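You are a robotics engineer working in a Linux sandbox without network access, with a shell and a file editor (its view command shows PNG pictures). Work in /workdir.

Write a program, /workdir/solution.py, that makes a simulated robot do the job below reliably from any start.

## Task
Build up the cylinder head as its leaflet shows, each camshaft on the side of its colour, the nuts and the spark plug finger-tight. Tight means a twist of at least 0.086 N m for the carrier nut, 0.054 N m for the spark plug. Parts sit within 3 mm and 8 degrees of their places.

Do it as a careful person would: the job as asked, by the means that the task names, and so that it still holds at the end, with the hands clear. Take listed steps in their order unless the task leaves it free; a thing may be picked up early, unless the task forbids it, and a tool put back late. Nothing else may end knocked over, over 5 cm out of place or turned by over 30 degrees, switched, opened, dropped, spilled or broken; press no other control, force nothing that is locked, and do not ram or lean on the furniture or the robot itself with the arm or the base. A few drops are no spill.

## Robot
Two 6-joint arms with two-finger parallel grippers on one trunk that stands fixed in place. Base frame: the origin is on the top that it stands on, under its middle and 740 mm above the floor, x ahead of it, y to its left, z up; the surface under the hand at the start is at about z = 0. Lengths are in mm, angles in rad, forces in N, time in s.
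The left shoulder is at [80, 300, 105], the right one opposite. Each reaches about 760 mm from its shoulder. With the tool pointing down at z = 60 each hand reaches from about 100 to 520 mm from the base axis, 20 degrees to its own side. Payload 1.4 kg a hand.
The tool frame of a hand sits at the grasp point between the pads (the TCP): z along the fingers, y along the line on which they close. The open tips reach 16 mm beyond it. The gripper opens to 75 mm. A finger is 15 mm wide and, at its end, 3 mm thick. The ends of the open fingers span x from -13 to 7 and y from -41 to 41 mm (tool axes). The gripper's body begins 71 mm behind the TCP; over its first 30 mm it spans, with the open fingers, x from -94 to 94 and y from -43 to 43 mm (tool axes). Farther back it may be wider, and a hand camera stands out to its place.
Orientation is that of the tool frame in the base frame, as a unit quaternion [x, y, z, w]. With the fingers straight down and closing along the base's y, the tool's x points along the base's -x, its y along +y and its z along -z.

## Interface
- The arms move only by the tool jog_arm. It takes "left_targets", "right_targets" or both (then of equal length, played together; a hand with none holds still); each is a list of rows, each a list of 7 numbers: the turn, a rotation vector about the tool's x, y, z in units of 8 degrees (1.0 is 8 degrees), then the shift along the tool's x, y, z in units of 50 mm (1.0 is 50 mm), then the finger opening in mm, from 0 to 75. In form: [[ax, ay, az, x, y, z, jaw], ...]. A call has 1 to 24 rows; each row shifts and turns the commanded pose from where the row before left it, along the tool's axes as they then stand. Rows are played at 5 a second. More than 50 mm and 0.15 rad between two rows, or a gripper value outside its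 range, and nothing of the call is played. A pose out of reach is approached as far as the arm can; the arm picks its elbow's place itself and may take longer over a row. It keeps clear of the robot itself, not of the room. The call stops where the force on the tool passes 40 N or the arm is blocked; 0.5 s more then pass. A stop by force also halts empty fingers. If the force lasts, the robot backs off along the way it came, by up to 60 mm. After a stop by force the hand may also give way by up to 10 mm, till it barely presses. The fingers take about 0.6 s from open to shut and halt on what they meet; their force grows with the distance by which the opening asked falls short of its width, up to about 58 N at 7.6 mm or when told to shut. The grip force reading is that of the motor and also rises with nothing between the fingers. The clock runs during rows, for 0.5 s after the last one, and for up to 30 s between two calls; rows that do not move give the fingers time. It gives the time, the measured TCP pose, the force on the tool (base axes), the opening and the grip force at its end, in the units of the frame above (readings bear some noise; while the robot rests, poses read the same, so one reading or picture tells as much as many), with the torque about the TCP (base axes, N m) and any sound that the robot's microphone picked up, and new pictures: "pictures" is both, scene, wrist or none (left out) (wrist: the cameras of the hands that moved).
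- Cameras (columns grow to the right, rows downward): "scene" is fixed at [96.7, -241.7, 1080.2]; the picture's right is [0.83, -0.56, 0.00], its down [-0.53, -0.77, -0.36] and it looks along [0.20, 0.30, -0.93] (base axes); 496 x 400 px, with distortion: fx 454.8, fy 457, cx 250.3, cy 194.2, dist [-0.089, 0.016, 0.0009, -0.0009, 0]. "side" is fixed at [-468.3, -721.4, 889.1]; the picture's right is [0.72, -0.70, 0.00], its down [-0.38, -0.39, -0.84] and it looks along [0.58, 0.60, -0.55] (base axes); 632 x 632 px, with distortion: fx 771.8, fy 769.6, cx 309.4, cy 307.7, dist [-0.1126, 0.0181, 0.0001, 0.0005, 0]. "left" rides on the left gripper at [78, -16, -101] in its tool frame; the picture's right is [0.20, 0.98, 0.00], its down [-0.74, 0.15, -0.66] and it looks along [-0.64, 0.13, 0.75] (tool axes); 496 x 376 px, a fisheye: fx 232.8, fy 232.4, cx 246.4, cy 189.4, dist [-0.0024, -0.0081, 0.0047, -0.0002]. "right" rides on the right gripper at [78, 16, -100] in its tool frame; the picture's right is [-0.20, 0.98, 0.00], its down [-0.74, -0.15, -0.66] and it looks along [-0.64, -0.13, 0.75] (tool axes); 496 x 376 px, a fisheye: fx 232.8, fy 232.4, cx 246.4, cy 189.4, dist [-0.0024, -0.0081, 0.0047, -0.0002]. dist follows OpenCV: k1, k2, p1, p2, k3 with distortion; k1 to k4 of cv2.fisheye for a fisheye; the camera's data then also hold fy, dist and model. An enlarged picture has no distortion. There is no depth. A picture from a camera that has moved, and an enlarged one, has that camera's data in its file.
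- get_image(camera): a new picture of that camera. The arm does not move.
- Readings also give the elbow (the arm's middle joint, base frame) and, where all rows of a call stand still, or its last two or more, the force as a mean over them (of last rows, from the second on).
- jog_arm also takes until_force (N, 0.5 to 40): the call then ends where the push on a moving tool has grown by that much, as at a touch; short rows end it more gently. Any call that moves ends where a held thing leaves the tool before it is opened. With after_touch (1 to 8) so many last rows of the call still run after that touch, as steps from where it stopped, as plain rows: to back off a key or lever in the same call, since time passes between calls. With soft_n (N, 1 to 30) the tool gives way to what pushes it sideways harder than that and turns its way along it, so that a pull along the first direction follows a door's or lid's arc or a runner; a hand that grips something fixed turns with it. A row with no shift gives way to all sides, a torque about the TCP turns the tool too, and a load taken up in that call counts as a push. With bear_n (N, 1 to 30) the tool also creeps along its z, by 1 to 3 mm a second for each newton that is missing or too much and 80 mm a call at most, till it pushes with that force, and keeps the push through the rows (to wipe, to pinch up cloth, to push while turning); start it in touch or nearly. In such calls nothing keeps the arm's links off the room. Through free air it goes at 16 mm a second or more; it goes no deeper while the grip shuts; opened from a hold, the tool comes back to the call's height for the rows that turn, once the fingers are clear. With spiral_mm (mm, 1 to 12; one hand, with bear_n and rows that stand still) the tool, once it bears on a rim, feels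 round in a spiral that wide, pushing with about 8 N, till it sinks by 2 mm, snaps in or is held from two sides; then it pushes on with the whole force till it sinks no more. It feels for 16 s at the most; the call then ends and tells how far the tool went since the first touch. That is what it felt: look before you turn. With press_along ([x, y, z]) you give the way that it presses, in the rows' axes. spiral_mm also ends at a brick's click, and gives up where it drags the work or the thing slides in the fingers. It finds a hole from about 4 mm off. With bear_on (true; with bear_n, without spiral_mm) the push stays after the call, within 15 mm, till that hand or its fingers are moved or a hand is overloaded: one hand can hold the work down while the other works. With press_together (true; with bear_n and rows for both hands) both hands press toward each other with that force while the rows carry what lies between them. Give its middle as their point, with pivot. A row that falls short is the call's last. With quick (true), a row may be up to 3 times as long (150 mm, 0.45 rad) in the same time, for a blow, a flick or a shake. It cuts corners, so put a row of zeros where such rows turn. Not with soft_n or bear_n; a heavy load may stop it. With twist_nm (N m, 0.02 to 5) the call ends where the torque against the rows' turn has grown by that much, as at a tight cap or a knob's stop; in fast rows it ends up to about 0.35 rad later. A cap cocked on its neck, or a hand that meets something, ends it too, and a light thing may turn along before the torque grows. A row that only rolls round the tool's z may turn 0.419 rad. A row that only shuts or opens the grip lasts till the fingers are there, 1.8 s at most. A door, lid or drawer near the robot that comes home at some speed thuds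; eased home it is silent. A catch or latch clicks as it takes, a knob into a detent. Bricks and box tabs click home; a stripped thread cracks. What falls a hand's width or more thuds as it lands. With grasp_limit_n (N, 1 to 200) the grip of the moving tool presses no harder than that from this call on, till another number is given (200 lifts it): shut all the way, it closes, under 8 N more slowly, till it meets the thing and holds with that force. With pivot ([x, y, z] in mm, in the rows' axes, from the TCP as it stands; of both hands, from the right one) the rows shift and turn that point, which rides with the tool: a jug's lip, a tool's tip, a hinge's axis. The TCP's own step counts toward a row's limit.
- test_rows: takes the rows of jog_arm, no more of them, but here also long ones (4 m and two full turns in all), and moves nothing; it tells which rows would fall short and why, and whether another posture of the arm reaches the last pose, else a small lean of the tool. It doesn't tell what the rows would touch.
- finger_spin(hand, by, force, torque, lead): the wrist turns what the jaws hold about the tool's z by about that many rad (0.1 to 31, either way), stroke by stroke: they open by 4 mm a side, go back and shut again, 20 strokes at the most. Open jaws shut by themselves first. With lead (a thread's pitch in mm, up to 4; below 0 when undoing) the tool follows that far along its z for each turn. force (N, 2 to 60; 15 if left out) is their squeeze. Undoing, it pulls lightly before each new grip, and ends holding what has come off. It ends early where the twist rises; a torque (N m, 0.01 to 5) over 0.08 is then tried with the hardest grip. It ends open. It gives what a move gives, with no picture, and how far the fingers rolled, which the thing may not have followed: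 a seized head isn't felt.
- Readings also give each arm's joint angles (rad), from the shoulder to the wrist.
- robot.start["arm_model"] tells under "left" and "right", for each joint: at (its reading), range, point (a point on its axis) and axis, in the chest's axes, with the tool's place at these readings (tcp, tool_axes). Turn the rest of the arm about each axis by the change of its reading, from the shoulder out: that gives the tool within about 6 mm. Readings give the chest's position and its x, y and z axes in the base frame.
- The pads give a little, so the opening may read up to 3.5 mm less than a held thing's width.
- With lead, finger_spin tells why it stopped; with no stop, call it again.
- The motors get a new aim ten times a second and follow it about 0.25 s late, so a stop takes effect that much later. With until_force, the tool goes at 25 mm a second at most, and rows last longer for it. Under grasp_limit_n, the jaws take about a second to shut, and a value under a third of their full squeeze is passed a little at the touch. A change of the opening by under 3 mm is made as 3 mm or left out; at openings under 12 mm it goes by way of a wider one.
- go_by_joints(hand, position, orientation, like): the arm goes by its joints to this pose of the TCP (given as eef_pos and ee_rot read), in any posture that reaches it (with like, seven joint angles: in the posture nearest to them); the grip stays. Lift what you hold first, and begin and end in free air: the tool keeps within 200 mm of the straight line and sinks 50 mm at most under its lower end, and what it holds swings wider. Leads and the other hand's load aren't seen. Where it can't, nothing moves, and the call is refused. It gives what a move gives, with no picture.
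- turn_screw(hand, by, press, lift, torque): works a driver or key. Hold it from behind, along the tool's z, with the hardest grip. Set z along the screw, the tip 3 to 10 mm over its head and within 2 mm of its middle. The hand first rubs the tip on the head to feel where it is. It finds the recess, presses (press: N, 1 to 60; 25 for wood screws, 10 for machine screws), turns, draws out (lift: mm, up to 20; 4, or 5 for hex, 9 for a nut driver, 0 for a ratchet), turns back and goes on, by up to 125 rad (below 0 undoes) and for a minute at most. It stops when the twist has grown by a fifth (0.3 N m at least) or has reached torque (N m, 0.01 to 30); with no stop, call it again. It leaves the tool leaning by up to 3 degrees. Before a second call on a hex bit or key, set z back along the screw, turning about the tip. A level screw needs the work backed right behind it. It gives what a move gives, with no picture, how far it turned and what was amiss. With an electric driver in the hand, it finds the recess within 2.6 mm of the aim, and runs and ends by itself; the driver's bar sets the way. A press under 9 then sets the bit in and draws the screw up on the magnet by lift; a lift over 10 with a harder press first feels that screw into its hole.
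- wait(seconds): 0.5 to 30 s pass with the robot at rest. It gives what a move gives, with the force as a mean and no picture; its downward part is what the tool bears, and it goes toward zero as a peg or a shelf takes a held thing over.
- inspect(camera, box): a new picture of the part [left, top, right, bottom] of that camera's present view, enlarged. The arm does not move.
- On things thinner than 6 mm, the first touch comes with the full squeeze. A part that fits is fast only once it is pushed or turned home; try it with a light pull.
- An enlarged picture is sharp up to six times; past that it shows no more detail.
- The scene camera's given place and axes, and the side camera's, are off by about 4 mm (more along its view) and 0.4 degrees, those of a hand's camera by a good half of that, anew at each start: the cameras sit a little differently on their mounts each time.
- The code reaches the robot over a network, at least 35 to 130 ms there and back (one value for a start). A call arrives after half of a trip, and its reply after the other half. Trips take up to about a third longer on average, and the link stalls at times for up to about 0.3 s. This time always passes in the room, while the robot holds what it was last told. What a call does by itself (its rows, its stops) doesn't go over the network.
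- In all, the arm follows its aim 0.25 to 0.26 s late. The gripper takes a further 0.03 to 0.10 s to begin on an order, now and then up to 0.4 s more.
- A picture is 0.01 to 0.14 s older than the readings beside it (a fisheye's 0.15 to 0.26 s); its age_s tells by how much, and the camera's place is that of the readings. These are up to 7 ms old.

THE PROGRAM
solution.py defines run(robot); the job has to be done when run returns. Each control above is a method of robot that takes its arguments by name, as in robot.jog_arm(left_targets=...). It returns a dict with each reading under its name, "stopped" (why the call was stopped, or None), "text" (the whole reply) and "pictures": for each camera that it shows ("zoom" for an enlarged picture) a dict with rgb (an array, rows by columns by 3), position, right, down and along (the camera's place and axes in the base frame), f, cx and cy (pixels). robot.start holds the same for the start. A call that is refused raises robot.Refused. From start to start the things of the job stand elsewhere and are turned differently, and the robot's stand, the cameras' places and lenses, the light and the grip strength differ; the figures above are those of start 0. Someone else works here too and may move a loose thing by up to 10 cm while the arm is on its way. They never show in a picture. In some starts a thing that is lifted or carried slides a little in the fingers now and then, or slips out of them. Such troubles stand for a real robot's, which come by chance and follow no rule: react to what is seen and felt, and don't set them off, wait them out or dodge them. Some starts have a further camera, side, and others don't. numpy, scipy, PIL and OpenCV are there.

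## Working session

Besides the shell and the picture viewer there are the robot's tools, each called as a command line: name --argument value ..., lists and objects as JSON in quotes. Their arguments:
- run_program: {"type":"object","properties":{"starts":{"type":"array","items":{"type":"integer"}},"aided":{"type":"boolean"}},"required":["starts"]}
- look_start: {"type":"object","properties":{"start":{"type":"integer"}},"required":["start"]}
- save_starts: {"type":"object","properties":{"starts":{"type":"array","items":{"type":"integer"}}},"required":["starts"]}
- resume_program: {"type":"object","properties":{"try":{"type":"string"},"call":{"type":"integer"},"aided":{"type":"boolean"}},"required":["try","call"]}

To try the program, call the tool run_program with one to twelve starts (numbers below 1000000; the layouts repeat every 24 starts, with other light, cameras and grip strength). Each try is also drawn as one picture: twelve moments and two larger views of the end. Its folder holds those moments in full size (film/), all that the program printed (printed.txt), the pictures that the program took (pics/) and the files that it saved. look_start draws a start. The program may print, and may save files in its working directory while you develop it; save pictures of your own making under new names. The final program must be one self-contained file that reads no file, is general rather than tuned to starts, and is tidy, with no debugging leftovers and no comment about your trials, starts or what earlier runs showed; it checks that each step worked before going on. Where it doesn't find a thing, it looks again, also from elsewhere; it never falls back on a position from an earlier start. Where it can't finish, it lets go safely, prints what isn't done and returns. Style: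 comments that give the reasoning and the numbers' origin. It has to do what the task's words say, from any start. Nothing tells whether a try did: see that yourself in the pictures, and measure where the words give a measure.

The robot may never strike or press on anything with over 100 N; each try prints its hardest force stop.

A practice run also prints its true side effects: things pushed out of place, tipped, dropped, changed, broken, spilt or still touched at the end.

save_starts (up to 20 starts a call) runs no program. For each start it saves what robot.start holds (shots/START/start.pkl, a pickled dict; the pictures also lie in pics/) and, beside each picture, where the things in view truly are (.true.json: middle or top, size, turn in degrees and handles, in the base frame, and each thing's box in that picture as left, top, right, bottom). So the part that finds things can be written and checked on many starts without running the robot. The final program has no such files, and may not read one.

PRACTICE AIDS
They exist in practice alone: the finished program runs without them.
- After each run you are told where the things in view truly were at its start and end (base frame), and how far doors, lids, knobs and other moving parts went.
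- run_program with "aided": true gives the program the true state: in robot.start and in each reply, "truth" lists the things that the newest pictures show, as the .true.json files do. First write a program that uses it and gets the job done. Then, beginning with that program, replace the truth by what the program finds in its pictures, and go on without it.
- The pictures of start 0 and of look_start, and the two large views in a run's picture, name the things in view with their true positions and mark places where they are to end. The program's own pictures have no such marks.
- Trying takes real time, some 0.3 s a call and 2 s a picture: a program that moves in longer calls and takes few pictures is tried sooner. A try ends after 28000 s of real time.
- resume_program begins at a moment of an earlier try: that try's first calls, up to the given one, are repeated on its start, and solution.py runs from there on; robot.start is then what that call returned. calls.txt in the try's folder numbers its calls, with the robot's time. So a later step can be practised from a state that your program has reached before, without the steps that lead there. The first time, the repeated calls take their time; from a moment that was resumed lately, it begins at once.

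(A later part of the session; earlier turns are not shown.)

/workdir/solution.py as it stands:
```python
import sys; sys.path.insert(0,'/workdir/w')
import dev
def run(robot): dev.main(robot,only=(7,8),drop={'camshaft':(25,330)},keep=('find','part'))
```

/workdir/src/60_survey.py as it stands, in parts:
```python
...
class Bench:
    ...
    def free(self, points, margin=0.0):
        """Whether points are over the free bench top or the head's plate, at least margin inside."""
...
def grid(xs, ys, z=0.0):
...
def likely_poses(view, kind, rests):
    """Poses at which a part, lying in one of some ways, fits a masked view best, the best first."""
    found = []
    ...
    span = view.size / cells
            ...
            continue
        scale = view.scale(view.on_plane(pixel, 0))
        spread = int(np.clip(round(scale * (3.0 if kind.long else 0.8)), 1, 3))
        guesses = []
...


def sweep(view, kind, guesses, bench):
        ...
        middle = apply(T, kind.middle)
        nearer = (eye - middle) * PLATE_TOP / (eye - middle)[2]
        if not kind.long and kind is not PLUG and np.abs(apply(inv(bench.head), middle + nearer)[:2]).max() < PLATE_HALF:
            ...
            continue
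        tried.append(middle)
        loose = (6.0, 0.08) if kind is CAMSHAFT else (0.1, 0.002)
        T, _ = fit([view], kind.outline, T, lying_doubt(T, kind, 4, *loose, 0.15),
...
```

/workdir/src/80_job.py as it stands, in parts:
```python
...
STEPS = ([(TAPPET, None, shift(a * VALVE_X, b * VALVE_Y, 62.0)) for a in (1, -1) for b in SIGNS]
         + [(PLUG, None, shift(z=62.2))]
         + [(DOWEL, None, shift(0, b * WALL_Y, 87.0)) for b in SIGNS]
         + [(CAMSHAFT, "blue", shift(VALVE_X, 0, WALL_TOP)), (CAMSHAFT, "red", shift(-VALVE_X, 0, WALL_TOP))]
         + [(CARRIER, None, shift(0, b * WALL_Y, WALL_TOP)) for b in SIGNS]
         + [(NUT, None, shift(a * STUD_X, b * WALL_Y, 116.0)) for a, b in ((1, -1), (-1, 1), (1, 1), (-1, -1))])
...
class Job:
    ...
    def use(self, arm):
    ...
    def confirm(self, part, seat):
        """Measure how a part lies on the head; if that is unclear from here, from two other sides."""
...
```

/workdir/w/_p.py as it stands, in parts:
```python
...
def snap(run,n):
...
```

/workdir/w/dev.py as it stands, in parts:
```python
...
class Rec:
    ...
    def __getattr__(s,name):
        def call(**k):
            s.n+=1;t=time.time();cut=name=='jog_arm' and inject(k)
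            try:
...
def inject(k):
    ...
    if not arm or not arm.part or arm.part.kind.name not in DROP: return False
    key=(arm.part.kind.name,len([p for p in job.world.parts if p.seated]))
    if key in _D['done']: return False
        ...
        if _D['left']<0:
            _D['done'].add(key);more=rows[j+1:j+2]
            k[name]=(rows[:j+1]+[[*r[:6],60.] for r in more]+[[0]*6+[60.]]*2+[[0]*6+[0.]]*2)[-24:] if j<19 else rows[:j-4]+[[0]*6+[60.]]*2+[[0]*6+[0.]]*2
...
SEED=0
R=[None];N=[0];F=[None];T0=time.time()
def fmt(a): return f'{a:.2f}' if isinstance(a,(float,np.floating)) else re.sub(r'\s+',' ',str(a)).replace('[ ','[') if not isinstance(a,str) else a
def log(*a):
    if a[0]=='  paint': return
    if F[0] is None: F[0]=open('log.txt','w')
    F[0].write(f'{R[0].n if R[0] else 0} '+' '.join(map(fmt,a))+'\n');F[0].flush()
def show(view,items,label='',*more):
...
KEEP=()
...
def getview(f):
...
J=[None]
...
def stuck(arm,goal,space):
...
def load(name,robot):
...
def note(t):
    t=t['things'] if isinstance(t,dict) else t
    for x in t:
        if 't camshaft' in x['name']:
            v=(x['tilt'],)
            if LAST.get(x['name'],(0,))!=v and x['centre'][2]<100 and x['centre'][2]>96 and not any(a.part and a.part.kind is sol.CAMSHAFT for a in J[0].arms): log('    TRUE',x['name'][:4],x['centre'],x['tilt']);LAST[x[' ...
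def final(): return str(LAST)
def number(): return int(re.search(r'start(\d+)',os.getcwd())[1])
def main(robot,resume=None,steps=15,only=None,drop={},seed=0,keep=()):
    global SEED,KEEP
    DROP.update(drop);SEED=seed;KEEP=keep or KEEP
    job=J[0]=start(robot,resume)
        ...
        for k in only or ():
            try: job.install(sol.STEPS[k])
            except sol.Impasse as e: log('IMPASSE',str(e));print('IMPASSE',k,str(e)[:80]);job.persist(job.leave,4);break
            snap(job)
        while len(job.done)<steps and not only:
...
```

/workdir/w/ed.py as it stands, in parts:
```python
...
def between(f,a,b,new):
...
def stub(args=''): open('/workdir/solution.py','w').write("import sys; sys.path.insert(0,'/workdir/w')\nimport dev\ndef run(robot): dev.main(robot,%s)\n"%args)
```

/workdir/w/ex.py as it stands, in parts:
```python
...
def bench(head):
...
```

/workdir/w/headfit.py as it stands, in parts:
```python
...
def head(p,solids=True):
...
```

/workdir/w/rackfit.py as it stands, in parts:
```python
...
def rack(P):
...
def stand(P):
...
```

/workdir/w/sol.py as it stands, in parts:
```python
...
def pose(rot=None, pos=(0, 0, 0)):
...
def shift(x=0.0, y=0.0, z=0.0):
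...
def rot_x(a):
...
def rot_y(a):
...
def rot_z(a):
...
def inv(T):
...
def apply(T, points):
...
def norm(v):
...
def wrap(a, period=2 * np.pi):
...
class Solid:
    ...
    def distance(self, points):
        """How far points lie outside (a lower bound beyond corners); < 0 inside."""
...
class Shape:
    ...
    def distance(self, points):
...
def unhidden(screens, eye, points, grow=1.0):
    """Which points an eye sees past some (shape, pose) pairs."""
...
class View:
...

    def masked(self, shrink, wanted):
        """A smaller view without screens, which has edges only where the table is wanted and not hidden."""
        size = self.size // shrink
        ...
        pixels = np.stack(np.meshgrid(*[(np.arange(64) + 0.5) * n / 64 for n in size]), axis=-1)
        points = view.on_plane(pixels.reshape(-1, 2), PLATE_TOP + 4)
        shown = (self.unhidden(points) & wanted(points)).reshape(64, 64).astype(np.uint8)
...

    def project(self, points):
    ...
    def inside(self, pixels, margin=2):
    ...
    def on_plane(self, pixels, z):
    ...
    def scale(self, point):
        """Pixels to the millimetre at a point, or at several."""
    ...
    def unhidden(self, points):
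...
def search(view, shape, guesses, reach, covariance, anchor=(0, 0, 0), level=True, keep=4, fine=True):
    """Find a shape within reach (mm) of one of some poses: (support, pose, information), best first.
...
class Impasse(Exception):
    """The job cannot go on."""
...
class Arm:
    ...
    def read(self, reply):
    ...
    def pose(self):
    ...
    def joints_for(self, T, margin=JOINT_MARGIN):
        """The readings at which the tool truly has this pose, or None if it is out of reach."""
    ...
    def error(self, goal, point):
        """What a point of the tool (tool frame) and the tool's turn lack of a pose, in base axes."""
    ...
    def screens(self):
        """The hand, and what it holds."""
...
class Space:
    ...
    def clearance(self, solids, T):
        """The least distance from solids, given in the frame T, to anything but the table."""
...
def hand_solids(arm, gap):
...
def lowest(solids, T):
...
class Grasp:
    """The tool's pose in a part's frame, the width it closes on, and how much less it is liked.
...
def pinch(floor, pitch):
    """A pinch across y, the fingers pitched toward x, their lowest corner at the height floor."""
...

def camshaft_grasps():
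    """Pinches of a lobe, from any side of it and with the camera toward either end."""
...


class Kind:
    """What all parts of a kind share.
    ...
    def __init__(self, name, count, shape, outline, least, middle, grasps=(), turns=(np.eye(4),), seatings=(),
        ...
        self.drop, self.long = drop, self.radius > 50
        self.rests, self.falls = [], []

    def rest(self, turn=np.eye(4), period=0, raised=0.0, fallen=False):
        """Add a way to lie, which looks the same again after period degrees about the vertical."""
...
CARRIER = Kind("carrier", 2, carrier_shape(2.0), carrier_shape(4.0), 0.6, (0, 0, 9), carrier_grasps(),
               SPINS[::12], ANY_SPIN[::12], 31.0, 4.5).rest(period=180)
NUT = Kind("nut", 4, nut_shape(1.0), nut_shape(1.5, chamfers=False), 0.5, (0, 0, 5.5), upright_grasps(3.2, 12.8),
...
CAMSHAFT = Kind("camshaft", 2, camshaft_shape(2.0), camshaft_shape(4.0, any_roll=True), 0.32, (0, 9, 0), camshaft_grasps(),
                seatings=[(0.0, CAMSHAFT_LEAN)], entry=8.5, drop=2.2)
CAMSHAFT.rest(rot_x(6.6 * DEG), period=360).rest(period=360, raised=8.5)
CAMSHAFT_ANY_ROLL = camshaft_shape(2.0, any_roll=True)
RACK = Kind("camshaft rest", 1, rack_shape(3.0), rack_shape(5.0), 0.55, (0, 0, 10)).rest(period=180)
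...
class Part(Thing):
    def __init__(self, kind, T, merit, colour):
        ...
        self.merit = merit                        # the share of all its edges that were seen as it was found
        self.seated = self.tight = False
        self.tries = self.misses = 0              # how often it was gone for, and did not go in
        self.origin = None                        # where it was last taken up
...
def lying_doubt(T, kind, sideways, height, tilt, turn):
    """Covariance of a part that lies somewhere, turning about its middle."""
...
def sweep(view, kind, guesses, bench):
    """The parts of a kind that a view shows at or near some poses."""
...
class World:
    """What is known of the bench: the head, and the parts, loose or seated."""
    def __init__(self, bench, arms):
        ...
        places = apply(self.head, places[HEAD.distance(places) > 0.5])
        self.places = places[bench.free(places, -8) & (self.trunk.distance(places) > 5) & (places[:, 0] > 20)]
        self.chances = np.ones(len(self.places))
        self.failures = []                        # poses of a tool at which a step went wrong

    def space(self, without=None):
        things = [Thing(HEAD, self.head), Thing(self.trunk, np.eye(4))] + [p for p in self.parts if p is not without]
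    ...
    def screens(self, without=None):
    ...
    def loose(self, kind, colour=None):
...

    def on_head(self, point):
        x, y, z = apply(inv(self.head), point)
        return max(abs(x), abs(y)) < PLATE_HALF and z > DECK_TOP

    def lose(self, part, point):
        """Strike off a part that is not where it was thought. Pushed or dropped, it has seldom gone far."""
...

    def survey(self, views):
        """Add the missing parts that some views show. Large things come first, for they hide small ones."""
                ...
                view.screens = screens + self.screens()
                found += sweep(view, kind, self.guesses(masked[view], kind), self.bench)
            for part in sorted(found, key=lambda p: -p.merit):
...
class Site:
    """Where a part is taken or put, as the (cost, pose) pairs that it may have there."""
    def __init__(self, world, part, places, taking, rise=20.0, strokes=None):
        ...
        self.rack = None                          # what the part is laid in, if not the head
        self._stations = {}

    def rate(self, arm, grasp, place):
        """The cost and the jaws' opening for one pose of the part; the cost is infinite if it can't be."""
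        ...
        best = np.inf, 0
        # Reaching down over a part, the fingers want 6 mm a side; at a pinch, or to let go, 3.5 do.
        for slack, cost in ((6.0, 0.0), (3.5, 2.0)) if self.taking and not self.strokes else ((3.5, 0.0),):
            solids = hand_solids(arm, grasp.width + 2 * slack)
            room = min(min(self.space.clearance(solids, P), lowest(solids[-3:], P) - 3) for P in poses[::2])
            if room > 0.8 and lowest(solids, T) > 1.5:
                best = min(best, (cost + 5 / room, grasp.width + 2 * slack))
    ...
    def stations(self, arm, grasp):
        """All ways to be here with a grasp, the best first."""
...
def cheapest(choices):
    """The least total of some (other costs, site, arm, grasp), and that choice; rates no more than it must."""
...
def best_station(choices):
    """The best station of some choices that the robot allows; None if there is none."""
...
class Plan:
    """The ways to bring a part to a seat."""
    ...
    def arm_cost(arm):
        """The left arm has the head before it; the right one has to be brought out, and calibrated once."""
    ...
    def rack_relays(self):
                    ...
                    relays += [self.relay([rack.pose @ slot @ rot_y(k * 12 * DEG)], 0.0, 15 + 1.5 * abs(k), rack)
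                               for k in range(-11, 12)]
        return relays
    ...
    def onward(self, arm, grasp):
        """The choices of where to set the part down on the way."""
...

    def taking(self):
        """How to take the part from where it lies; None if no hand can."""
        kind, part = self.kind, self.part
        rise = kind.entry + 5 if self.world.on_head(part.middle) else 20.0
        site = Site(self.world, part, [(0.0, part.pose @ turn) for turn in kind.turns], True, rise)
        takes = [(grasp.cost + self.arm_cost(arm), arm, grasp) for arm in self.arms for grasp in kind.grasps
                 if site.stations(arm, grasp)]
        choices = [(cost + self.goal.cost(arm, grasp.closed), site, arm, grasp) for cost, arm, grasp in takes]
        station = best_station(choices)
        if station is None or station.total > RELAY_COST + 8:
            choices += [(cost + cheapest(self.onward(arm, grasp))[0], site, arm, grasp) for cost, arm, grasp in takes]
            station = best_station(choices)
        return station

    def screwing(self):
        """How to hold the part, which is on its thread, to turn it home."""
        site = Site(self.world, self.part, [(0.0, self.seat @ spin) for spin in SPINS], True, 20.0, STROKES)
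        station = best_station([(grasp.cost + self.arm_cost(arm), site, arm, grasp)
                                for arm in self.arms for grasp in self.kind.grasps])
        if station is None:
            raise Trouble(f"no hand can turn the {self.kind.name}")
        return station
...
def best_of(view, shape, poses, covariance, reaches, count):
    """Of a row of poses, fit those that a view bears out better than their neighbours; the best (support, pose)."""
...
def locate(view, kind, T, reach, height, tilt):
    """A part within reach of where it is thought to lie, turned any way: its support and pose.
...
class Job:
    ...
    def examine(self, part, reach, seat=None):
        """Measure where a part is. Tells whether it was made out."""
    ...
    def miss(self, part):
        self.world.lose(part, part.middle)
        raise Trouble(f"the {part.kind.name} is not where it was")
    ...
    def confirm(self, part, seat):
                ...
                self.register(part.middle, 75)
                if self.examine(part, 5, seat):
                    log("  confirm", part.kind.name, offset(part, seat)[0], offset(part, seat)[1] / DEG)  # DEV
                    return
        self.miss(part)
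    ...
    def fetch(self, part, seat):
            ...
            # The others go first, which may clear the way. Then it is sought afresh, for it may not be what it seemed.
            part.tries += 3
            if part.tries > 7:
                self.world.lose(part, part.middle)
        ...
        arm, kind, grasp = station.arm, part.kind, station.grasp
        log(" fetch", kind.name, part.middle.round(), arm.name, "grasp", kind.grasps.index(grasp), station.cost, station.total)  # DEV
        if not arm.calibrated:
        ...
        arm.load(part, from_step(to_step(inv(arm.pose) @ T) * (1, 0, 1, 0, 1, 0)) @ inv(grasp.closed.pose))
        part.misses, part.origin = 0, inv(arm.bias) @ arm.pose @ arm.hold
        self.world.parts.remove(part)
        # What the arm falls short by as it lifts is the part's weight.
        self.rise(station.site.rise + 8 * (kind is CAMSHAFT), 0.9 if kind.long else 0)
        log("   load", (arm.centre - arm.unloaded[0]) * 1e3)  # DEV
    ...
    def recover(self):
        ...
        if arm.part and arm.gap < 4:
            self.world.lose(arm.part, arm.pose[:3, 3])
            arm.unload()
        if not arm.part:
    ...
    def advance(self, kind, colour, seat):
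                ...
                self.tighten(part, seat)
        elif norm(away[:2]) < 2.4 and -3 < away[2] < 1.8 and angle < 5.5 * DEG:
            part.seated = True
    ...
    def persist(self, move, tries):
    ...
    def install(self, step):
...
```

```bash
cd /workdir/w; ./P <<'EOF'
v=dev.getview('/workdir/runs/039_start9/dbg/0255.pkl')
job=snap('039_start9',230)
part=job.world.loose(CAMSHAFT,'red')[0];part.pose=v.T
print(v.T.round(2), job.world.loose(RACK)[0].pose[:3,3], job.world.head[:3,3])
site=Site(job.world,part,[(0.0,part.pose)],True,20)
arm=job.arms[0]
for i,g in enumerate(CAMSHAFT.grasps):
    T=part.pose@g.pose
    if abs(T[2,1])<0.3 and T[2,2]<-0.5:
        sol_=hand_solids(arm,g.width+7)
        print(i,np.round(T[2,1],2),g.pose[1,3].round(),T[:3,0].round(1),arm.joints_for(T) is not None,[round(site.space.clearance([s],T),1) for s in sol_],round(lowest(sol_,T),1))
EOF
```

```text
[[ -1.    0.    0.1 386.1]
 [  0.1   1.    0.1 208.2]
 [ -0.1   0.1  -1.   24.3]
 [  0.    0.    0.    1. ]] [394.8 269.3  -0. ] [350.5  73.2  -0. ]
0 0.14 19.0 [0.  1.  0.1] True [np.float64(-1.1), np.float64(9.0), np.float64(2.5), np.float64(-2.1), np.float64(12.4), np.float64(17.0), np.float64(-1.5), np.float64(-7.7), np.float64(-20.4), np.float64(6.6), 20.0] 15.9
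1 0.14 22.0 [ 0.1  1.  -0.1] True [np.float64(-0.5), np.float64(12.5), np.float64(7.2), np.float64(7.2), np.float64(12.7), np.float64(19.9), np.float64(0.2), np.float64(-5.1), np.float64(-7.9), 20.0, 20.0] 17.1
2 0.14 25.0 [ 0.1  0.9 -0.3] True [np.float64(-0.1), np.float64(15.3), np.float64(14.8), np.float64(16.8), np.float64(12.0), 20.0, np.float64(8.8), np.float64(13.2), np.float64(8.3), 20.0, 20.0] 17.1
3 -0.14 19.0 [-0.  -1.  -0.1] True [np.float64(12.4), np.float64(17.0), 20.0, 20.0, np.float64(-0.9), np.float64(9.5), 20.0, 20.0, 20.0, 20.0, np.float64(-7.4)] 15.9
4 -0.14 16.0 [-0.  -1.  -0.3] True [np.float64(11.0), np.float64(15.7), 20.0, 20.0, np.float64(-0.8), np.float64(7.4), 20.0, 20.0, 20.0, 20.0, np.float64(-17.2)] 15.9
5 -0.14 13.0 [ 0.  -0.9 -0.5] True [np.float64(11.2), np.float64(14.9), 20.0, 20.0, np.float64(-0.7), np.float64(6.3), 20.0, 20.0, np.float64(12.6), 20.0, np.float64(-16.8)] 16.0
6 0.14 -19.0 [0.  1.  0.1] True [np.float64(7.6), np.float64(0.2), np.float64(-5.5), np.float64(-7.3), np.float64(12.0), np.float64(-0.1), np.float64(-6.4), np.float64(-7.7), np.float64(-20.5), np.float64(4.7), np.float64(11.7)] 12.3
7 0.14 -16.0 [ 0.1  1.  -0.1] True [np.float64(6.7), np.float64(4.3), np.float64(-4.0), np.float64(-7.3), np.float64(10.5), np.float64(2.1), np.float64(-6.8), np.float64(-8.0), np.float64(-20.5), np.float64(16.4), 20.0] 13.6
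8 0.14 -13.0 [ 0.1  0.9 -0.3] True [np.float64(7.7), np.float64(8.0), np.float64(0.0), np.float64(-1.6), np.float64(10.9), np.float64(2.6), np.float64(-4.2), np.float64(-7.6), np.float64(-10.5), 20.0, 20.0] 13.5
9 -0.14 -19.0 [-0.  -1.  -0.1] True [np.float64(12.7), np.float64(17.0), 20.0, 20.0, np.float64(0.8), np.float64(9.0), 20.0, 20.0, np.float64(18.4), 20.0, np.float64(-6.4)] 12.3
10 -0.14 -22.0 [-0.  -1.  -0.3] True [np.float64(14.0), np.float64(17.5), np.float64(13.7), np.float64(6.6), np.float64(6.6), np.float64(14.9), np.float64(15.1), np.float64(11.6), np.float64(-0.4), np.float64(17.6), np.float64(-17.8)] 12.3
11 -0.14 -25.0 [ 0.  -0.9 -0.5] True [np.float64(16.3), np.float64(19.5), np.float64(4.9), np.float64(-1.0), np.float64(11.5), 20.0, np.float64(13.2), np.float64(7.8), np.float64(-17.1), np.float64(3.2), np.float64(-18.0)] 12.4
12 -0.14 19.0 [0.  1.  0.1] True [np.float64(-0.6), np.float64(14.4), np.float64(1.1), np.float64(-7.7), np.float64(9.2), np.float64(10.7), np.float64(2.2), np.float64(-3.6), np.float64(-20.5), np.float64(5.3), 20.0] 15.9
13 -0.14 22.0 [ 0.   1.  -0.1] True [np.float64(-0.6), np.float64(17.9), np.float64(1.4), np.float64(-2.5), np.float64(9.8), np.float64(11.5), np.float64(1.0), np.float64(-1.6), np.float64(-7.5), 20.0, 20.0] 17.1
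14 -0.14 25.0 [-0.   1.  -0.3] True [np.float64(-0.6), 20.0, np.float64(10.6), np.float64(12.8), np.float64(8.7), np.float64(13.3), np.float64(10.1), np.float64(13.3), np.float64(8.1), 20.0, 20.0] 17.1
15 0.14 19.0 [-0.  -1.  -0.1] True [np.float64(8.6), np.float64(10.7), 20.0, 20.0, np.float64(-0.6), np.float64(14.4), 20.0, 20.0, 20.0, 20.0, np.float64(-9.8)] 15.9
16 0.14 16.0 [-0.1 -1.  -0.3] True [np.float64(8.1), np.float64(10.3), 20.0, 20.0, np.float64(-0.6), np.float64(12.8), 20.0, 20.0, 20.0, 20.0, np.float64(-18.2)] 15.9
17 0.14 13.0 [-0.1 -0.9 -0.5] True [np.float64(7.8), np.float64(10.1), 20.0, 20.0, np.float64(-0.6), np.float64(11.4), 20.0, 20.0, np.float64(11.9), 20.0, np.float64(-16.7)] 16.0
18 -0.14 -19.0 [0.  1.  0.1] True [np.float64(11.8), np.float64(0.5), np.float64(-5.9), np.float64(-7.7), np.float64(7.6), np.float64(-0.6), np.float64(-5.7), np.float64(-7.8), np.float64(-20.5), np.float64(-5.6), np.float64(11.4)] 12.3
19 -0.14 -16.0 [ 0.   1.  -0.1] True [np.float64(10.6), np.float64(4.0), np.float64(-4.5), np.float64(-8.0), np.float64(8.1), np.float64(4.0), np.float64(-4.6), np.float64(-7.7), np.float64(-20.4), np.float64(8.4), 20.0] 13.6
20 -0.14 -13.0 [-0.   1.  -0.3] True [np.float64(10.1), np.float64(3.2), np.float64(-4.4), np.float64(-7.7), np.float64(9.7), np.float64(3.8), np.float64(-2.1), np.float64(-2.3), np.float64(-11.8), 20.0, 20.0] 13.5
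21 0.14 -19.0 [-0.  -1.  -0.1] True [np.float64(9.5), np.float64(10.7), 20.0, 20.0, np.float64(4.5), np.float64(14.4), 20.0, 20.0, np.float64(18.4), 20.0, np.float64(-17.6)] 12.3
22 0.14 -22.0 [-0.1 -1.  -0.3] True [np.float64(10.7), np.float64(14.1), np.float64(14.3), np.float64(10.3), np.float64(9.5), np.float64(18.6), np.float64(14.6), np.float64(6.8), np.float64(-0.9), np.float64(17.1), np.float64(-13.4)] 12.3
23 0.14 -25.0 [-0.1 -0.9 -0.5] True [np.float64(13.5), np.float64(19.0), np.float64(9.8), np.float64(1.3), np.float64(13.4), 20.0, np.float64(6.4), np.float64(-0.0), np.float64(-18.3), np.float64(2.2), np.float64(-14.0)] 12.4
```

```bash
cd /workdir/w; cat > camtest.py <<'EOF'
import dev,sys,glob,time,pickle,sol,re
from sol import *
sol.log=sol.show=lambda *a:None
def views(pat,name='camshaft'):
    for f in sorted(glob.glob(pat)):
        d=pickle.load(open(f,'rb'))
        if d[3].startswith('part') and d[4][0]==name: yield dev.getview(f)
def truth(v,T,name='t camshaft',mid=(0,9,0)):
    t=v.truth;t=t['things'] if isinstance(t,dict) else t
    real=min([(365,80),(365,130),(365,380),(315,230),(315,330)],key=lambda h:norm(h-v.head[:2,3]))
    p=apply(inv(v.head)@T,mid);c=[x for x in t if name in x['name']]
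    if not c: return None
    x=min(c,key=lambda x:norm(np.array(x['centre'])-(*real,0)-p))
    return np.array(x['centre'])-(*real,0)-p,x['tilt'],np.degrees(np.arccos(np.clip(T[2,2],-1,1))),x
if __name__=='__main__':
    part,n=int(sys.argv[1]),int(sys.argv[2]);k=0;bad=0;t0=time.time();sup=[]
    for i,v in enumerate(views('/workdir/runs/039_*/dbg/*.pkl')):
        if i%n!=part: continue
        before=v.more[1]
        if apply(before,CAMSHAFT.middle)[2]>80: continue
        s,T=(float(v.label.split()[1]),v.T) if len(sys.argv)>3 else locate(v,CAMSHAFT,before,14,5.0,0.05)
        r=truth(v,T)
        if r is None or norm(truth(v,before)[0])>40: continue
        k+=1;wrong=abs(r[1]-r[2])>7 or norm(r[0])>9
        if wrong or s<0.42: bad+=wrong;print(v.file[18:],round(s,2),r[0].round(),r[1],round(r[2]),'WRONG'*int(wrong),'before',truth(v,before)[0].round())
        else: sup.append(s)
    print(k,'views',bad,'wrong',np.percentile(sup,[10,50,90]).round(2).tolist(),round((time.time()-t0)/k,1),'s each')
EOF
python camtest.py 0 1 old
```

```text
start0/dbg/0064.pkl 0.37 [-0.  1.  3.] 7 9  before [-2. -0. -1.]
start1/dbg/0085.pkl 0.57 [ 1. -1. -0.] 126 112 WRONG before [ 3. -2. -2.]
start2/dbg/0229.pkl 0.28 [-7. -0. 10.] 132 139 WRONG before [ 3. -8. 15.]
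start2/dbg/0250.pkl 0.26 [-1.  9.  8.] 132 124 WRONG before [ 8.  9. 12.]
start2/dbg/0258.pkl 0.7 [ 0. -2. -1.] 132 152 WRONG before [-2. -6.  7.]
start4/dbg/0095.pkl 0.32 [2. 0. 3.] 26 144 WRONG before [ 2.  0. -1.]
start4/dbg/0142.pkl 0.38 [ 2. -1.  0.] 26 24  before [-2. -0.  1.]
start5/dbg/0128.pkl 0.52 [-2. -2. -0.] 121 161 WRONG before [-2. -2. -0.]
start7/dbg/0114.pkl 0.35 [ 0. -7.  7.] 34 35 WRONG before [-1. 10. 12.]
start7/dbg/0412.pkl 0.2 [ 4. -4. -1.] 52 32 WRONG before [-0. -1. -3.]
start7/dbg/0420.pkl 0.63 [1. 0. 3.] 52 172 WRONG before [-1.  4.  8.]
start9/dbg/0331.pkl 0.47 [ 3. 16.  1.] 170 152 WRONG before [ 0. 18.  6.]
196 views 10 wrong [0.52, 0.61, 0.74] 0.0 s each
```

```bash
cd /workdir/w; R=../runs; python mont.py /tmp/m.png 3 0.7 $R/039_start1/dbg/0085_part.jpg $R/039_start2/dbg/0258_part.jpg $R/039_start5/dbg/0128_part.jpg $R/039_start7/dbg/0420_part.jpg $R/039_start4/dbg/0142_part.jpg $R/039_start0/dbg/0064_part.jpg; grep -E "^(85|258|128|420|95) +best" $R/039_start{1,2,5,7,4}/log.txt | cut -c9-200
```

```text
039_start1/log.txt:85    best [(138, 0.56), (130, 0.54), (102, 0.46), (145, 0.5), (45, 0.48), (169, 0.52), (112, 0.57), (-7, 0.47), (159, 0.48), (18, 0.5)]
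039_start2/log.txt:258    best [(-103, 0.66), (173, 0.68), (147, 0.65), (-129, 0.67), (153, 0.7), (-179, 0.68), (160, 0.67), (160, 0.66), (-21, 0.63), (-133, 0.69)]
039_start5/log.txt:128    best [(151, 0.49), (135, 0.49), (121, 0.51), (162, 0.52), (-172, 0.51), (124, 0.51), (-159, 0.49), (174, 0.51), (8, 0.46), (95, 0.46)]
039_start7/log.txt:420    best [(-51, 0.62), (-19, 0.57), (-50, 0.62), (-153, 0.59), (179, 0.59), (151, 0.58), (-175, 0.63), (170, 0.61), (157, 0.58), (68, 0.58)]
039_start4/log.txt:95    best [(152, 0.31), (22, 0.31), (146, 0.31), (-145, 0.32), (160, 0.3), (13, 0.31), (138, 0.31), (132, 0.31), (-134, 0.31), (-172, 0.3)]
```

View /tmp/m.png

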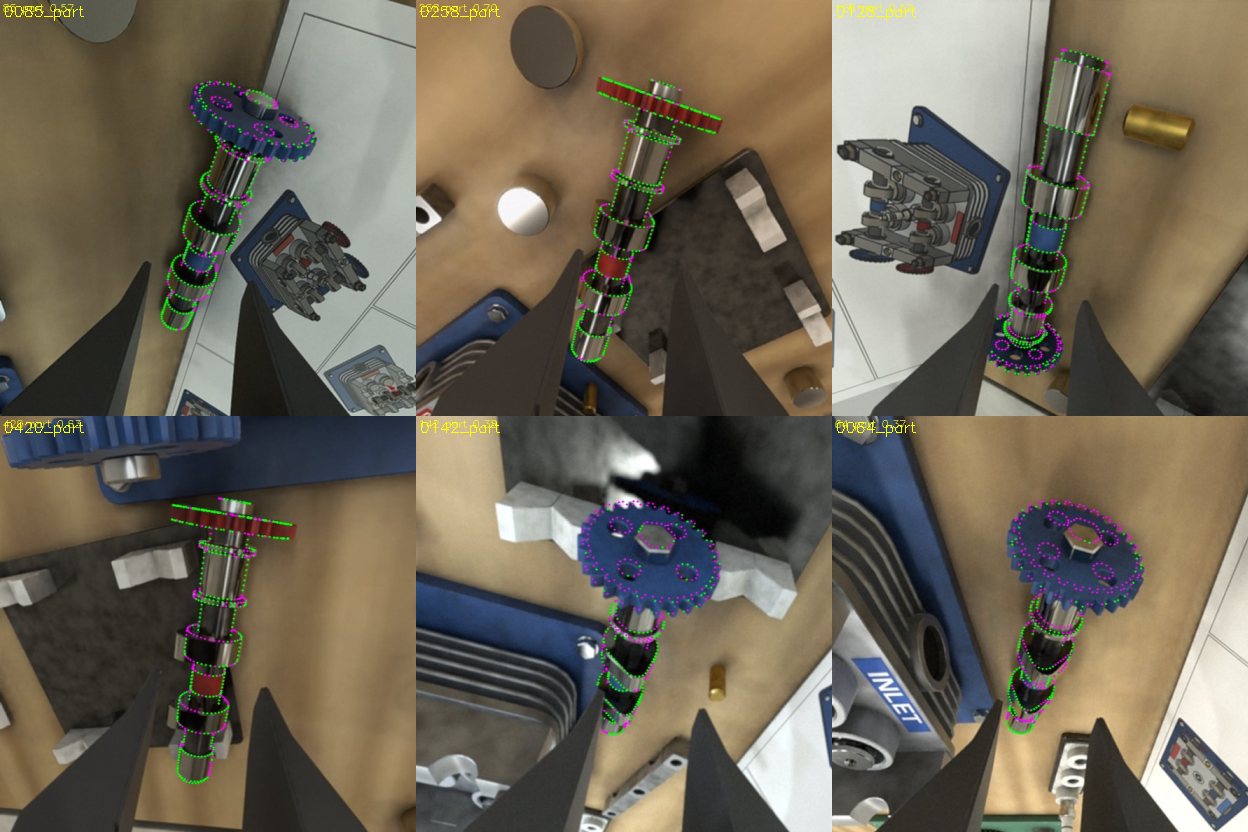

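```bash
cd /workdir/w; ./E <<'EOF'
between('75','def locate(view','def locate_held','''def leanings(T, kind, turns, tips, rises):
    """A pose turned about the vertical, tipped along its length and raised, in all ways (degrees, mm)."""
    length = T[:3, int(kind is CAMSHAFT)]
    frame = shift(*apply(T, kind.middle)) @ rot_z(math.atan2(length[1], length[0]))
    return [shift(z=rise) @ frame @ rot_z(turn * DEG) @ rot_y(tip * DEG) @ inv(frame) @ T
            for turn, tip, rise in itertools.product(turns, tips, rises)]


def locate(view, kind, T, reach, height, tilt):
    """A part within reach of where it is thought to lie, turned any way: its support and pose.

    height and tilt are how far these may be off.
    """
    # A round part shows no turn; a nut's is sought in steps, a long part's is known to a few degrees.
    turn = 0.2 if kind is NUT else 0.05 if kind.long else 1e-3

    def covariance(P):
        roll = np.diag([0, 0, 0, 0, 0.2 ** 2 * (kind is CAMSHAFT), 0])
        return lying_doubt(P, kind, 4, height, tilt, turn) + roll

    def best(guesses, reach, keep):
        if kind is not CAMSHAFT:
            return search(view, kind.shape, guesses, reach, covariance, kind.middle, keep=keep)[0][:2]
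        axes = search(view, CAMSHAFT_ANY_ROLL, guesses, reach, covariance, kind.middle, keep=keep)[:keep // 4]
        return max((best_of(view, kind.shape, [axis @ rot_y(a * DEG) for a in range(0, 360, 2)], covariance,
                            (1.5, 1, 0.6, 0.4, 0.3), 10) for _, axis, _ in axes), key=lambda found: found[0])

    first = kind.long and reach > 6
    if kind is NUT:
        guesses = [T @ rot_z(a * DEG) for a in range(-24, 25, 12)]
    else:
        guesses = leanings(T, kind, (0, -3, 3)[:1 + 2 * first], (0, -4.5)[:1 + (first and kind is CAMSHAFT)], [0])
    found = best(guesses, reach, 4)
    if found[0] < min(kind.least + 0.2, 0.72):
        # The hand may be farther off in height than is usual, and a long part may lean on something.
        guesses = (leanings(T, kind, (-10, -5, 0, 5, 10), (-14, -7, 0, 7, 14), (-4, 10)) if first
                   else [shift(z=z) @ P for P in guesses for z in (-6, 6)])
        other = best(guesses, reach + 4, 12 if first else 4)
        found = other if other[0] > found[0] + 0.05 else found
    return found


''')
EOF
(python camtest.py 0 2 > /tmp/a 2>&1 & python camtest.py 1 2 > /tmp/b 2>&1; wait; cat /tmp/a /tmp/b)
```

```text
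start2/dbg/0250.pkl 0.26 [ 6.  5. 17.] 132 122 WRONG before [ 8.  9. 12.]
start8/dbg/0145.pkl 0.4 [-1. -5.  3.] 7 15 WRONG before [-1. -3.  4.]
start9/dbg/0331.pkl 0.47 [ 4. 29. 10.] 170 164 WRONG before [ 0. 18.  6.]
96 views 3 wrong [0.54, 0.61, 0.73] 5.3 s each
start2/dbg/0229.pkl 0.35 [-3. -1.  2.] 132 142 WRONG before [ 3. -8. 15.]
start4/dbg/0095.pkl 0.52 [2. 1. 1.] 26 153 WRONG before [ 2.  0. -1.]
start5/dbg/0128.pkl 0.51 [-2. -2.  0.] 121 170 WRONG before [-2. -2. -0.]
start7/dbg/0420.pkl 0.63 [1. 0. 2.] 52 173 WRONG before [-1.  4.  8.]
100 views 4 wrong [0.53, 0.62, 0.75] 5.5 s each
```

```bash
cd /workdir/w; ./E <<'EOF'
between('55','def camshaft_grasps','class Kind:','''def camshaft_grasps(depth=7.0, pitches=(0.0, 0.2, 0.4), slides=(0.0,)):
    """Pinches of a lobe to a depth past the axis, from any side of it and with the camera toward either end."""
    grasps = []
    # The jaws meet the base circle, or one of them the nose's very end. From its flank they may squeeze it round.
    plain, flanks = (0, 12, 22, 32, 80, 90, 100, 148, 164, 180), (46, 62, 115, 130)
    for angle in sorted({wrap(side * angle, 360) for angle in plain + flanks for side in SIGNS}):
        roll = angle * DEG
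        nose = -LOBE_RISE * math.sin(roll)
        low, high = min(-LOBE_BASE, nose - LOBE_NOSE), max(LOBE_BASE, nose + LOBE_NOSE)
        floor = -depth if high - low < 2 * LOBE_BASE + 0.1 else min(-depth, LOBE_RISE * math.cos(roll) - 3.5)
        for y, slide, side, pitch in itertools.product((VALVE_Y, -VALVE_Y), slides, SIGNS, pitches):
            T = rot_y(roll) @ shift((low + high) / 2, y + slide) @ rot_z(side * np.pi / 2) @ pinch(floor, pitch)
            # The lobe nearer the sprocket is at the centre of mass; held by the other, the shaft tips.
            cost = abs(pitch) + (y < 0) * 5 + (high - low - 2 * LOBE_BASE) / 5 + 6 * (abs(angle) in flanks)
            grasps.append(Grasp(T, high - low, cost + abs(slide) / 4))
    return grasps


''')
sub('55','''        self.rests, self.falls = [], []
''','''        self.rests, self.falls = [], []
        self.last_resorts = []                    # further grasps, for a part that has fallen into a tight spot
''')
sub('55','''CAMSHAFT_ANY_ROLL =''','''CAMSHAFT.last_resorts = camshaft_grasps(4.0, (-0.25, 0.1, 0.35, 0.6, 0.8), (0, -5, 5))
CAMSHAFT_ANY_ROLL =''')
sub('55','''        self.seated = self.tight = False
''','''        self.checked = self.seated = self.tight = False       # checked: measured against its seat
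''')
sub('70','''for k in range(-11, 12)]''','''for k in range(-14, 16)]''')
between('70','    def taking(self)','    def screwing','''    def taking(self):
        """How to take the part from where it lies; None if no hand can."""
        kind, part = self.kind, self.part
        rise = kind.entry + 5 if self.world.on_head(part.middle) else 20.0
        site = Site(self.world, part, [(0.0, part.pose @ turn) for turn in kind.turns], True, rise)
        for grasps in (kind.grasps, kind.last_resorts):
            takes = [(grasp.cost + self.arm_cost(arm), arm, grasp) for arm in self.arms for grasp in grasps
                     if site.stations(arm, grasp)]
            if grasps is kind.last_resorts:       # it is enough to get the part out; they are too many to follow up
                takes = sorted(takes, key=lambda take: take[0] + site.cost(*take[1:]))[:20]
            choices = [(cost + self.goal.cost(arm, grasp.closed), site, arm, grasp) for cost, arm, grasp in takes]
            station = best_station(choices)
            if station is None or station.total > RELAY_COST + 8:
                choices += [(cost + cheapest(self.onward(arm, grasp))[0], site, arm, grasp) for cost, arm, grasp in takes]
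                station = best_station(choices)
            if station:
                return station
            site.slacks += ((2.2, 6.0),)
        return None

''')
sub('70','''        self._stations = {}

    def rate''','''        # Reaching down over a part, the fingers want 6 mm a side; at a pinch, or to let go, 3.5 do.
        self.slacks = ((6.0, 0.0), (3.5, 2.0)) if taking and not strokes else ((3.5, 0.0),)       # and their costs
        self._stations = {}

    def rate''')
sub('70','''        # Reaching down over a part, the fingers want 6 mm a side; at a pinch, or to let go, 3.5 do.
        for slack, cost in ((6.0, 0.0), (3.5, 2.0)) if self.taking and not self.strokes else ((3.5, 0.0),):
''','''        for slack, cost in self.slacks:
''')
sub('80','''"grasp", kind.grasps.index(grasp), station.cost''','''"grasp", (kind.grasps + kind.last_resorts).index(grasp), station.cost''')
sub('80','''            part.tries += 3
''','''            stuck(part, seat, None)  # DEV
            part.tries += 3
''')
# leads and the head's top
sub('65','''        self.places = places[bench.free(places, -8) & (self.trunk.distance(places) > 5) & (places[:, 0] > 20)]
        self.chances = np.ones(len(self.places))
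''','''        places = places[bench.free(places, -8) & (self.trunk.distance(places) > 5) & (places[:, 0] > 20)]
        top = apply(self.head, grid(np.arange(-60, 61, 20), np.arange(-60, 61, 20), STUD_TOP + 7)).reshape(-1, 3)
        self.places, self.chances = np.vstack([places, top]), np.r_[np.ones(len(places)), np.zeros(len(top))]
        self.lost = []                            # parts that were struck off since one was last taken up
''')
between('65','    def lose(self','    def survey(','''    def lose(self, part):
        """Strike off a part that is not where it was thought. Pushed or dropped, it has seldom gone far."""
        # The plug is only found by its stand, which may have been moved with it.
        self.parts = [p for p in self.parts if p is not part and not (part.kind is PLUG and p.kind is STAND)]
        self.lost.append(part)
        away = np.min([norm(self.places[:, :2] - p.middle[:2]) for p in self.lost], axis=0)
        self.chances = 0.05 + np.exp(-0.5 * (away / 90) ** 2)
        if not any(p.middle[2] > DECK_TOP for p in self.lost):
            self.chances[self.places[:, 2] > DECK_TOP] = 0

    def fits_in(self, part):
        """Whether a part that was just seen stands clear of all that is known, and so is not one of them."""
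        return all((other.seated or other.shape.distance(apply(inv(other.pose), part.middle[None]))[0] > 3)
                   and (other.kind is not part.kind or norm(other.middle - part.middle) > 14) for other in self.parts)

    def guesses(self, view, masked, kind):
        """Poses at which to try for a part in a view, given its masked copies."""
        lost = [p for p in self.lost if p.kind is kind]
        guesses = [p.pose for p in lost[:1] if self.on_head(p.middle)]
        if kind is PLUG:
            # From above it is just some rings; but it can only stand in one of the stand's bosses.
            # A stand that is partly hidden may have been placed a boss too far.
            return guesses + [stand.pose @ shift(x, 0, 11) for stand in self.loose(STAND) for x in (0, -38, 38, -76, 76)]
        if kind is CAMSHAFT:
            guesses += [rack.pose @ slot for rack in self.loose(RACK) for slot in RACK_SLOTS]
        if kind.long and any(p.middle[2] > DECK_TOP for p in lost):      # it may have fallen onto the head
            top = view.masked(2, self.on_head, WALL_TOP + 12)
            guesses += likely_poses(top, kind, kind.falls[-1:])[:3]
        return guesses + likely_poses(masked[int(kind.long)], kind, kind.rests[:1])[:2 * kind.count + 8]

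''')
sub('65','''self.guesses(masked[view], kind), self.bench)''','''self.guesses(view, masked[view], kind), self.bench)''')
sub('65','''        x, y, z = apply(inv(self.head), point)
        return max(abs(x), abs(y)) < PLATE_HALF and z > DECK_TOP
''','''        local = apply(inv(self.head), points)
        return (np.abs(local[..., :2]).max(axis=-1) < PLATE_HALF) & (local[..., 2] > DECK_TOP)
''')
sub('65','''def on_head(self, point):''','''def on_head(self, points):''')
sub('30','''    def masked(self, shrink, wanted):
        """A smaller view without screens, which has edges only where the table is wanted and not hidden."""''','''    def masked(self, shrink, wanted, height=PLATE_TOP + 4):
        """A smaller view without screens, which has edges only where a level is wanted and not hidden."""''')
sub('30','''pixels.reshape(-1, 2), PLATE_TOP + 4)''','''pixels.reshape(-1, 2), height)''')
sub('60','''        scale = view.scale(view.on_plane(pixel, 0))
''','''        scale = view.scale(view.on_plane(pixel, rests[0][0][2, 3]))
''')
between('60','        nearer = (eye - middle)','        tried.append(middle)','''        nearer, on_table = (eye - middle) * PLATE_TOP / (eye - middle)[2], middle[2] < DECK_TOP
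        if (on_table and not kind.long and kind is not PLUG
                and np.abs(apply(inv(bench.head), middle + nearer)[:2]).max() < PLATE_HALF):
            T, middle = shift(*nearer) @ T, middle + nearer         # it stands on the head's plate
        # What is made of the edges of a larger thing lies behind or inside that thing.
        if (any(norm(middle - other) < 6 for other in tried)
                or on_table and not (bench.free(middle) and (kind.long or view.unhidden(middle[None])[0]))):
            continue
''')
sub('60','''        tried.append(middle)
''','''        tried.append(middle)
''')
sub('55','''CAMSHAFT.rest(rot_x(6.6 * DEG), period=360).rest(period=360, raised=8.5)''','''CAMSHAFT.rest(rot_x(6.6 * DEG), period=360).rest(period=360, raised=78, fallen=True)''')
sub('55','''31.0, 4.5).rest(period=180)''','''31.0, 4.5).rest(period=180).rest(period=180, raised=104, fallen=True)''')
sub('80','''self.world.lose(part, part.middle)''','''self.world.lose(part)''',0)
sub('80','''            self.world.lose(arm.part, arm.pose[:3, 3])
''','''            arm.part.pose = arm.pose @ arm.hold
            self.world.lose(arm.part)
''')
sub('80','''        self.world.parts.remove(part)
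''','''        self.world.parts.remove(part)
        self.world.lost.clear()
''')
sub('80','''        part.misses, part.origin = 0, inv''','''        part.checked, part.misses, part.origin = False, 0, inv''')
sub('80','''                if self.examine(part, 5, seat):
                    log("  confirm"''','''                if self.examine(part, 5, seat):
                    part.checked = True
                    log("  confirm"''')
sub('80','''        elif norm(away[:2]) < 2.4 and''','''        elif part.checked and norm(away[:2]) < 2.4 and''')
EOF
grep -n "def sweep" -A28 ../src/60_survey.py; grep -n "rests" ../src/*.py | cut -c1-140
```

```text
195:def sweep(view, kind, guesses, bench):
196-    """The parts of a kind that a view shows at or near some poses."""
197-    eye, parts, tried = view.camera[:3, 3], [], []
198-    for T in guesses:
199-        middle = apply(T, kind.middle)
200-        nearer, on_table = (eye - middle) * PLATE_TOP / (eye - middle)[2], middle[2] < DECK_TOP
201-        if (on_table and not kind.long and kind is not PLUG
202-                and np.abs(apply(inv(bench.head), middle + nearer)[:2]).max() < PLATE_HALF):
203-            T, middle = shift(*nearer) @ T, middle + nearer         # it stands on the head's plate
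204-        # What is made of the edges of a larger thing lies behind or inside that thing.
205-        if (any(norm(middle - other) < 6 for other in tried)
206-                or on_table and not (bench.free(middle) and (kind.long or view.unhidden(middle[None])[0]))):
207-            continue
208-        tried.append(middle)
209-        loose = (6.0, 0.08) if kind is CAMSHAFT else (0.1, 0.002)
210-        T, _ = fit([view], kind.outline, T, lying_doubt(T, kind, 4, *loose, 0.15),
211-                   (5, 4, 3, 2, 1.5, 1) if kind.long else (1.5, 1, 0.7))
212-        support, count = view.support(kind.outline, T, 0.6)
213-        share = count / len(kind.outline.edges(apply(inv(T), eye))[0])
214-        if support > kind.least and share > 0.55:
215-            parts.append(Part(kind, T, support * share, colour_of(view, kind, T) if kind in PAINT else None))
216-    return [part for part in parts if part.colour or kind not in PAINT]
../src/40_arm.py:12:# A joint rests short of its command by its friction: half widths of that dead band (rad).
../src/55_kinds.py:73:        self.rests, self.falls = [], []
../src/55_kinds.py:80:        (self.falls if fallen else self.rests).append(
../src/60_survey.py:167:def likely_poses(view, kind, rests):
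../src/60_survey.py:178:        scale = view.scale(view.on_plane(pixel, rests[0][0][2, 3]))
../src/60_survey.py:181:        for T, period in rests:
../src/65_world.py:83:        return guesses + likely_poses(masked[int(kind.long)], kind, kind.rests[:1])[:2 * kind.count + 8]
../src/70_plan.py:191:        rest = kind.rests[0][0]
```

```bash
cd /workdir/w; ./E <<'EOF'
sub('60','''        # What is made of the edges of a larger thing lies behind or inside that thing.
''','''        if len(tried) > 2 * kind.count + 3:
            break
        # What is made of the edges of a larger thing lies behind or inside that thing.
''')
between('65','    def guesses(self','    def survey(','''    def guesses(self, view, masked, kind):
        """Lists of poses at which to try for a part in a view, given its masked copies."""
        lost = [p for p in self.lost if p.kind is kind]
        yield [p.pose for p in lost[:1] if self.on_head(p.middle)]
        if kind is PLUG:
            # From above it is just some rings; but it can only stand in one of the stand's bosses.
            # A stand that is partly hidden may have been placed a boss too far.
            yield [stand.pose @ shift(x, 0, 11) for stand in self.loose(STAND) for x in (0, -38, 38, -76, 76)]
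            return
        if kind is CAMSHAFT:
            yield [rack.pose @ slot for rack in self.loose(RACK) for slot in RACK_SLOTS]
        yield likely_poses(masked[int(kind.long)], kind, kind.rests[:1])
        if kind.long and any(p.middle[2] > DECK_TOP for p in lost):      # it may have fallen onto the head
            yield likely_poses(view.masked(2, self.on_head, WALL_TOP + 12), kind, kind.falls[-1:])

''')
sub('65','''                found += sweep(view, kind, self.guesses(view, masked[view], kind), self.bench)
''','''                for guesses in self.guesses(view, masked[view], kind):
                    found += sweep(view, kind, guesses, self.bench)
''')
sub('80','''    def confirm(self, part, seat):
        """Measure how a part lies on the head; if that is unclear from here, from two other sides."""
        arm = self.arm
        for turn in (None, 0.9, -0.9):
            with suppress(Trouble):
                if turn:
''','''    def confirm(self, part, seat, there=True):
        """Measure how a part lies on the head; if that is unclear, from two other sides too."""
        arm = self.arm
        for turn in (0, 0.9, -0.9):
            with suppress(Trouble):
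                if turn or not there:
''')
between('80','''        # Of the 3 mm and 8 degrees''','''            part.seated = part.tight
''','''        if not part.checked and world.on_head(part.middle) and norm(away[:2]) < 8:
            self.use(self.arms[0])
            self.confirm(part, seat, there=False)
        elif kind.thread and norm(away[:2]) < 3 and away[2] < kind.thread[0] + 2:
''')
sub('80','''        elif part.checked and norm(away[:2]) < 2.4 and''','''        # Of the 3 mm and 8 degrees that the task allows, some is left for the measure's own error.
        elif norm(away[:2]) < 2.4 and''')
EOF
grep -n "def advance" -A30 ../src/80_job.py
cat >> dev.py <<'EOF'
_load=load
def load(name,robot):
    job,n=_load(name,robot)
    if job.world:
        w=job.world
        if not hasattr(w,'lost'):
            new=sol.World(w.bench,job.arms);w.places,w.chances,w.lost=new.places,new.chances,[]
        for p in w.parts+[a.part for a in job.arms if a.part]: p.__dict__.setdefault('checked',p.seated)
    return job,n
EOF
./P <<'EOF'
v=dev.getview('/workdir/runs/039_start9/dbg/0255.pkl')
job=snap('039_start9',230)
part=job.world.loose(CAMSHAFT,'red')[0];part.pose=v.T
t=time.time();s=Plan(job.world,job.arms,part,job.world.head@STEPS[8][2]).taking();print(time.time()-t,s and (s.arm.name,s.cost,s.total,s.opening,s.grasp.width,CAMSHAFT.last_resorts.index(s.grasp)))
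# the shaft that fell into its seat
job=snap('039_start5',232);w=job.world
part=w.loose(CAMSHAFT,'red')[0];part.pose=w.head@shift(-38,0,130);w.lose(part)
sol.log=lambda *a:print(*[dev.fmt(x) for x in a]) if a[0]!='  paint' else 0
for f in sorted(glob.glob('/workdir/runs/039_start5/dbg/0[23]*.pkl')):
    v=dev.getview(f)
    if v.label=='find' and int(f[-8:-4])>247:
        v.screens=v.screens[:1]
        if not v.inside(v.project(apply(w.head,(-38,0,98))),40): continue
        print(f[-8:],v.scale(apply(w.head,(-38,0,98))).round(1));w.survey([v]);w.parts=[p for p in w.parts if p.colour!='red']
EOF
```

```text
538:    def advance(self, kind, colour, seat):
539-        """Make the next move toward filling a seat. Tells whether it is filled."""
540-        world = self.world
541-        if self.arm and self.arm.part:
542-            return self.deliver(seat)
543-        if not self.find(lambda: world.loose(kind, colour), 40):
544-            raise Impasse(f"no {kind.name} is to be found")
545-        part = min(world.loose(kind, colour),
546-                   key=lambda p: (not world.on_head(p.middle), p.tries // 3, norm(p.middle - seat[:3, 3])))
547-        away, angle = offset(part, seat)
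548-        if not part.checked and world.on_head(part.middle) and norm(away[:2]) < 8:
549-            self.use(self.arms[0])
550-            self.confirm(part, seat, there=False)
551-        elif kind.thread and norm(away[:2]) < 3 and away[2] < kind.thread[0] + 2:
552-            part.seated = part.tight
553-            if not part.tight:
554-                self.tighten(part, seat)
555-        # Of the 3 mm and 8 degrees that the task allows, some is left for the measure's own error.
556-        elif norm(away[:2]) < 2.4 and -3 < away[2] < 1.8 and angle < 5.5 * DEG:
557-            part.seated = True
558-        else:
559-            part.tries += 1
560-            self.fetch(part, seat)
561-        if part.seated:
562-            part.pose = seat @ shift(*away[:2]) if kind.long else seat
563-        return part.seated
564-
565-    def persist(self, move, tries):
566-        """Make a move again and again, whatever goes wrong in it, till it tells that it is through."""
567-        for _ in range(tries):
568-            try:
7.362558603286743 ('left', np.float64(3.651246699152981), np.float64(44.56426443877409), 39.1, 27.1, 82)
0253.pkl 0.9
0257.pkl 1.4
0261.pkl 1.1
 found camshaft red [278. 258. 103.] 0.43
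0315.pkl 0.8
 found camshaft red [444. 477. 20.] 0.28
```

```bash
cd /workdir/w; python - <<'EOF'
s=open('/workdir/w/dev.py').read()
s=s.replace("key=(arm.part.kind.name,len([p for p in job.world.parts if p.seated]))","key=(arm.part.kind.name,_D.get('step',len(job.done)))")
s=s.replace("_D['done'].add(key);","_D['done'].add(key);_D['at']=R[0].n;")
s=s.replace("            s.n+=1;t=time.time();cut=","            if _D.get('at') and s.n-_D['at']>LIMIT and name=='test_rows' and not J[0].arm.part: _D['at']=0;raise sol.Impasse('limit')\n            s.n+=1;t=time.time();cut=")
s=s.replace("SEED=0\n","SEED=0;LIMIT=1e9\n").replace("keep=()):\n    global SEED,KEEP\n","keep=(),limit=1e9):\n    global SEED,KEEP,LIMIT\n    LIMIT=limit\n")
s=s.replace("""            try: job.install(sol.STEPS[k])
            except sol.Impasse as e: log('IMPASSE',str(e));print('IMPASSE',k,str(e)[:80]);job.persist(job.leave,4);break
""","""            _D['step']=k;_D['at']=0
            try: job.install(sol.STEPS[k])
            except sol.Impasse as e:
                log('IMPASSE',str(e));print('IMPASSE',k,str(e)[:80]);_D['at']=0;job.persist(job.leave,4)
                if str(e)!='limit': break
                job.world.parts=[p for p in job.world.parts if not (p.kind is sol.STEPS[k][0] and p.tries and not p.seated)]
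""")
s=s.replace("""    for x in t:
        if 't camshaft' in x['name']:
            v=""","""    for x in t:
        if 'cam carrier' in x['name'] and _D.get('at') and not any(a.part for a in J[0].arms) and (key:=(*x['centre'],x['tilt'])) not in _D['done']: _D['done'].add(key);log('    TRUEC',x['centre'],x['yaw'],x['tilt'])
        if 't camshaft' in x['name']:
            v=""")
open('/workdir/w/dev.py','w').write(s)
from ed import stub
stub("only=(9,10),drop={'carrier':(25,400)},keep=('find','part'),limit=22")
EOF
python -c "import dev"
```

```text
(no output)
```

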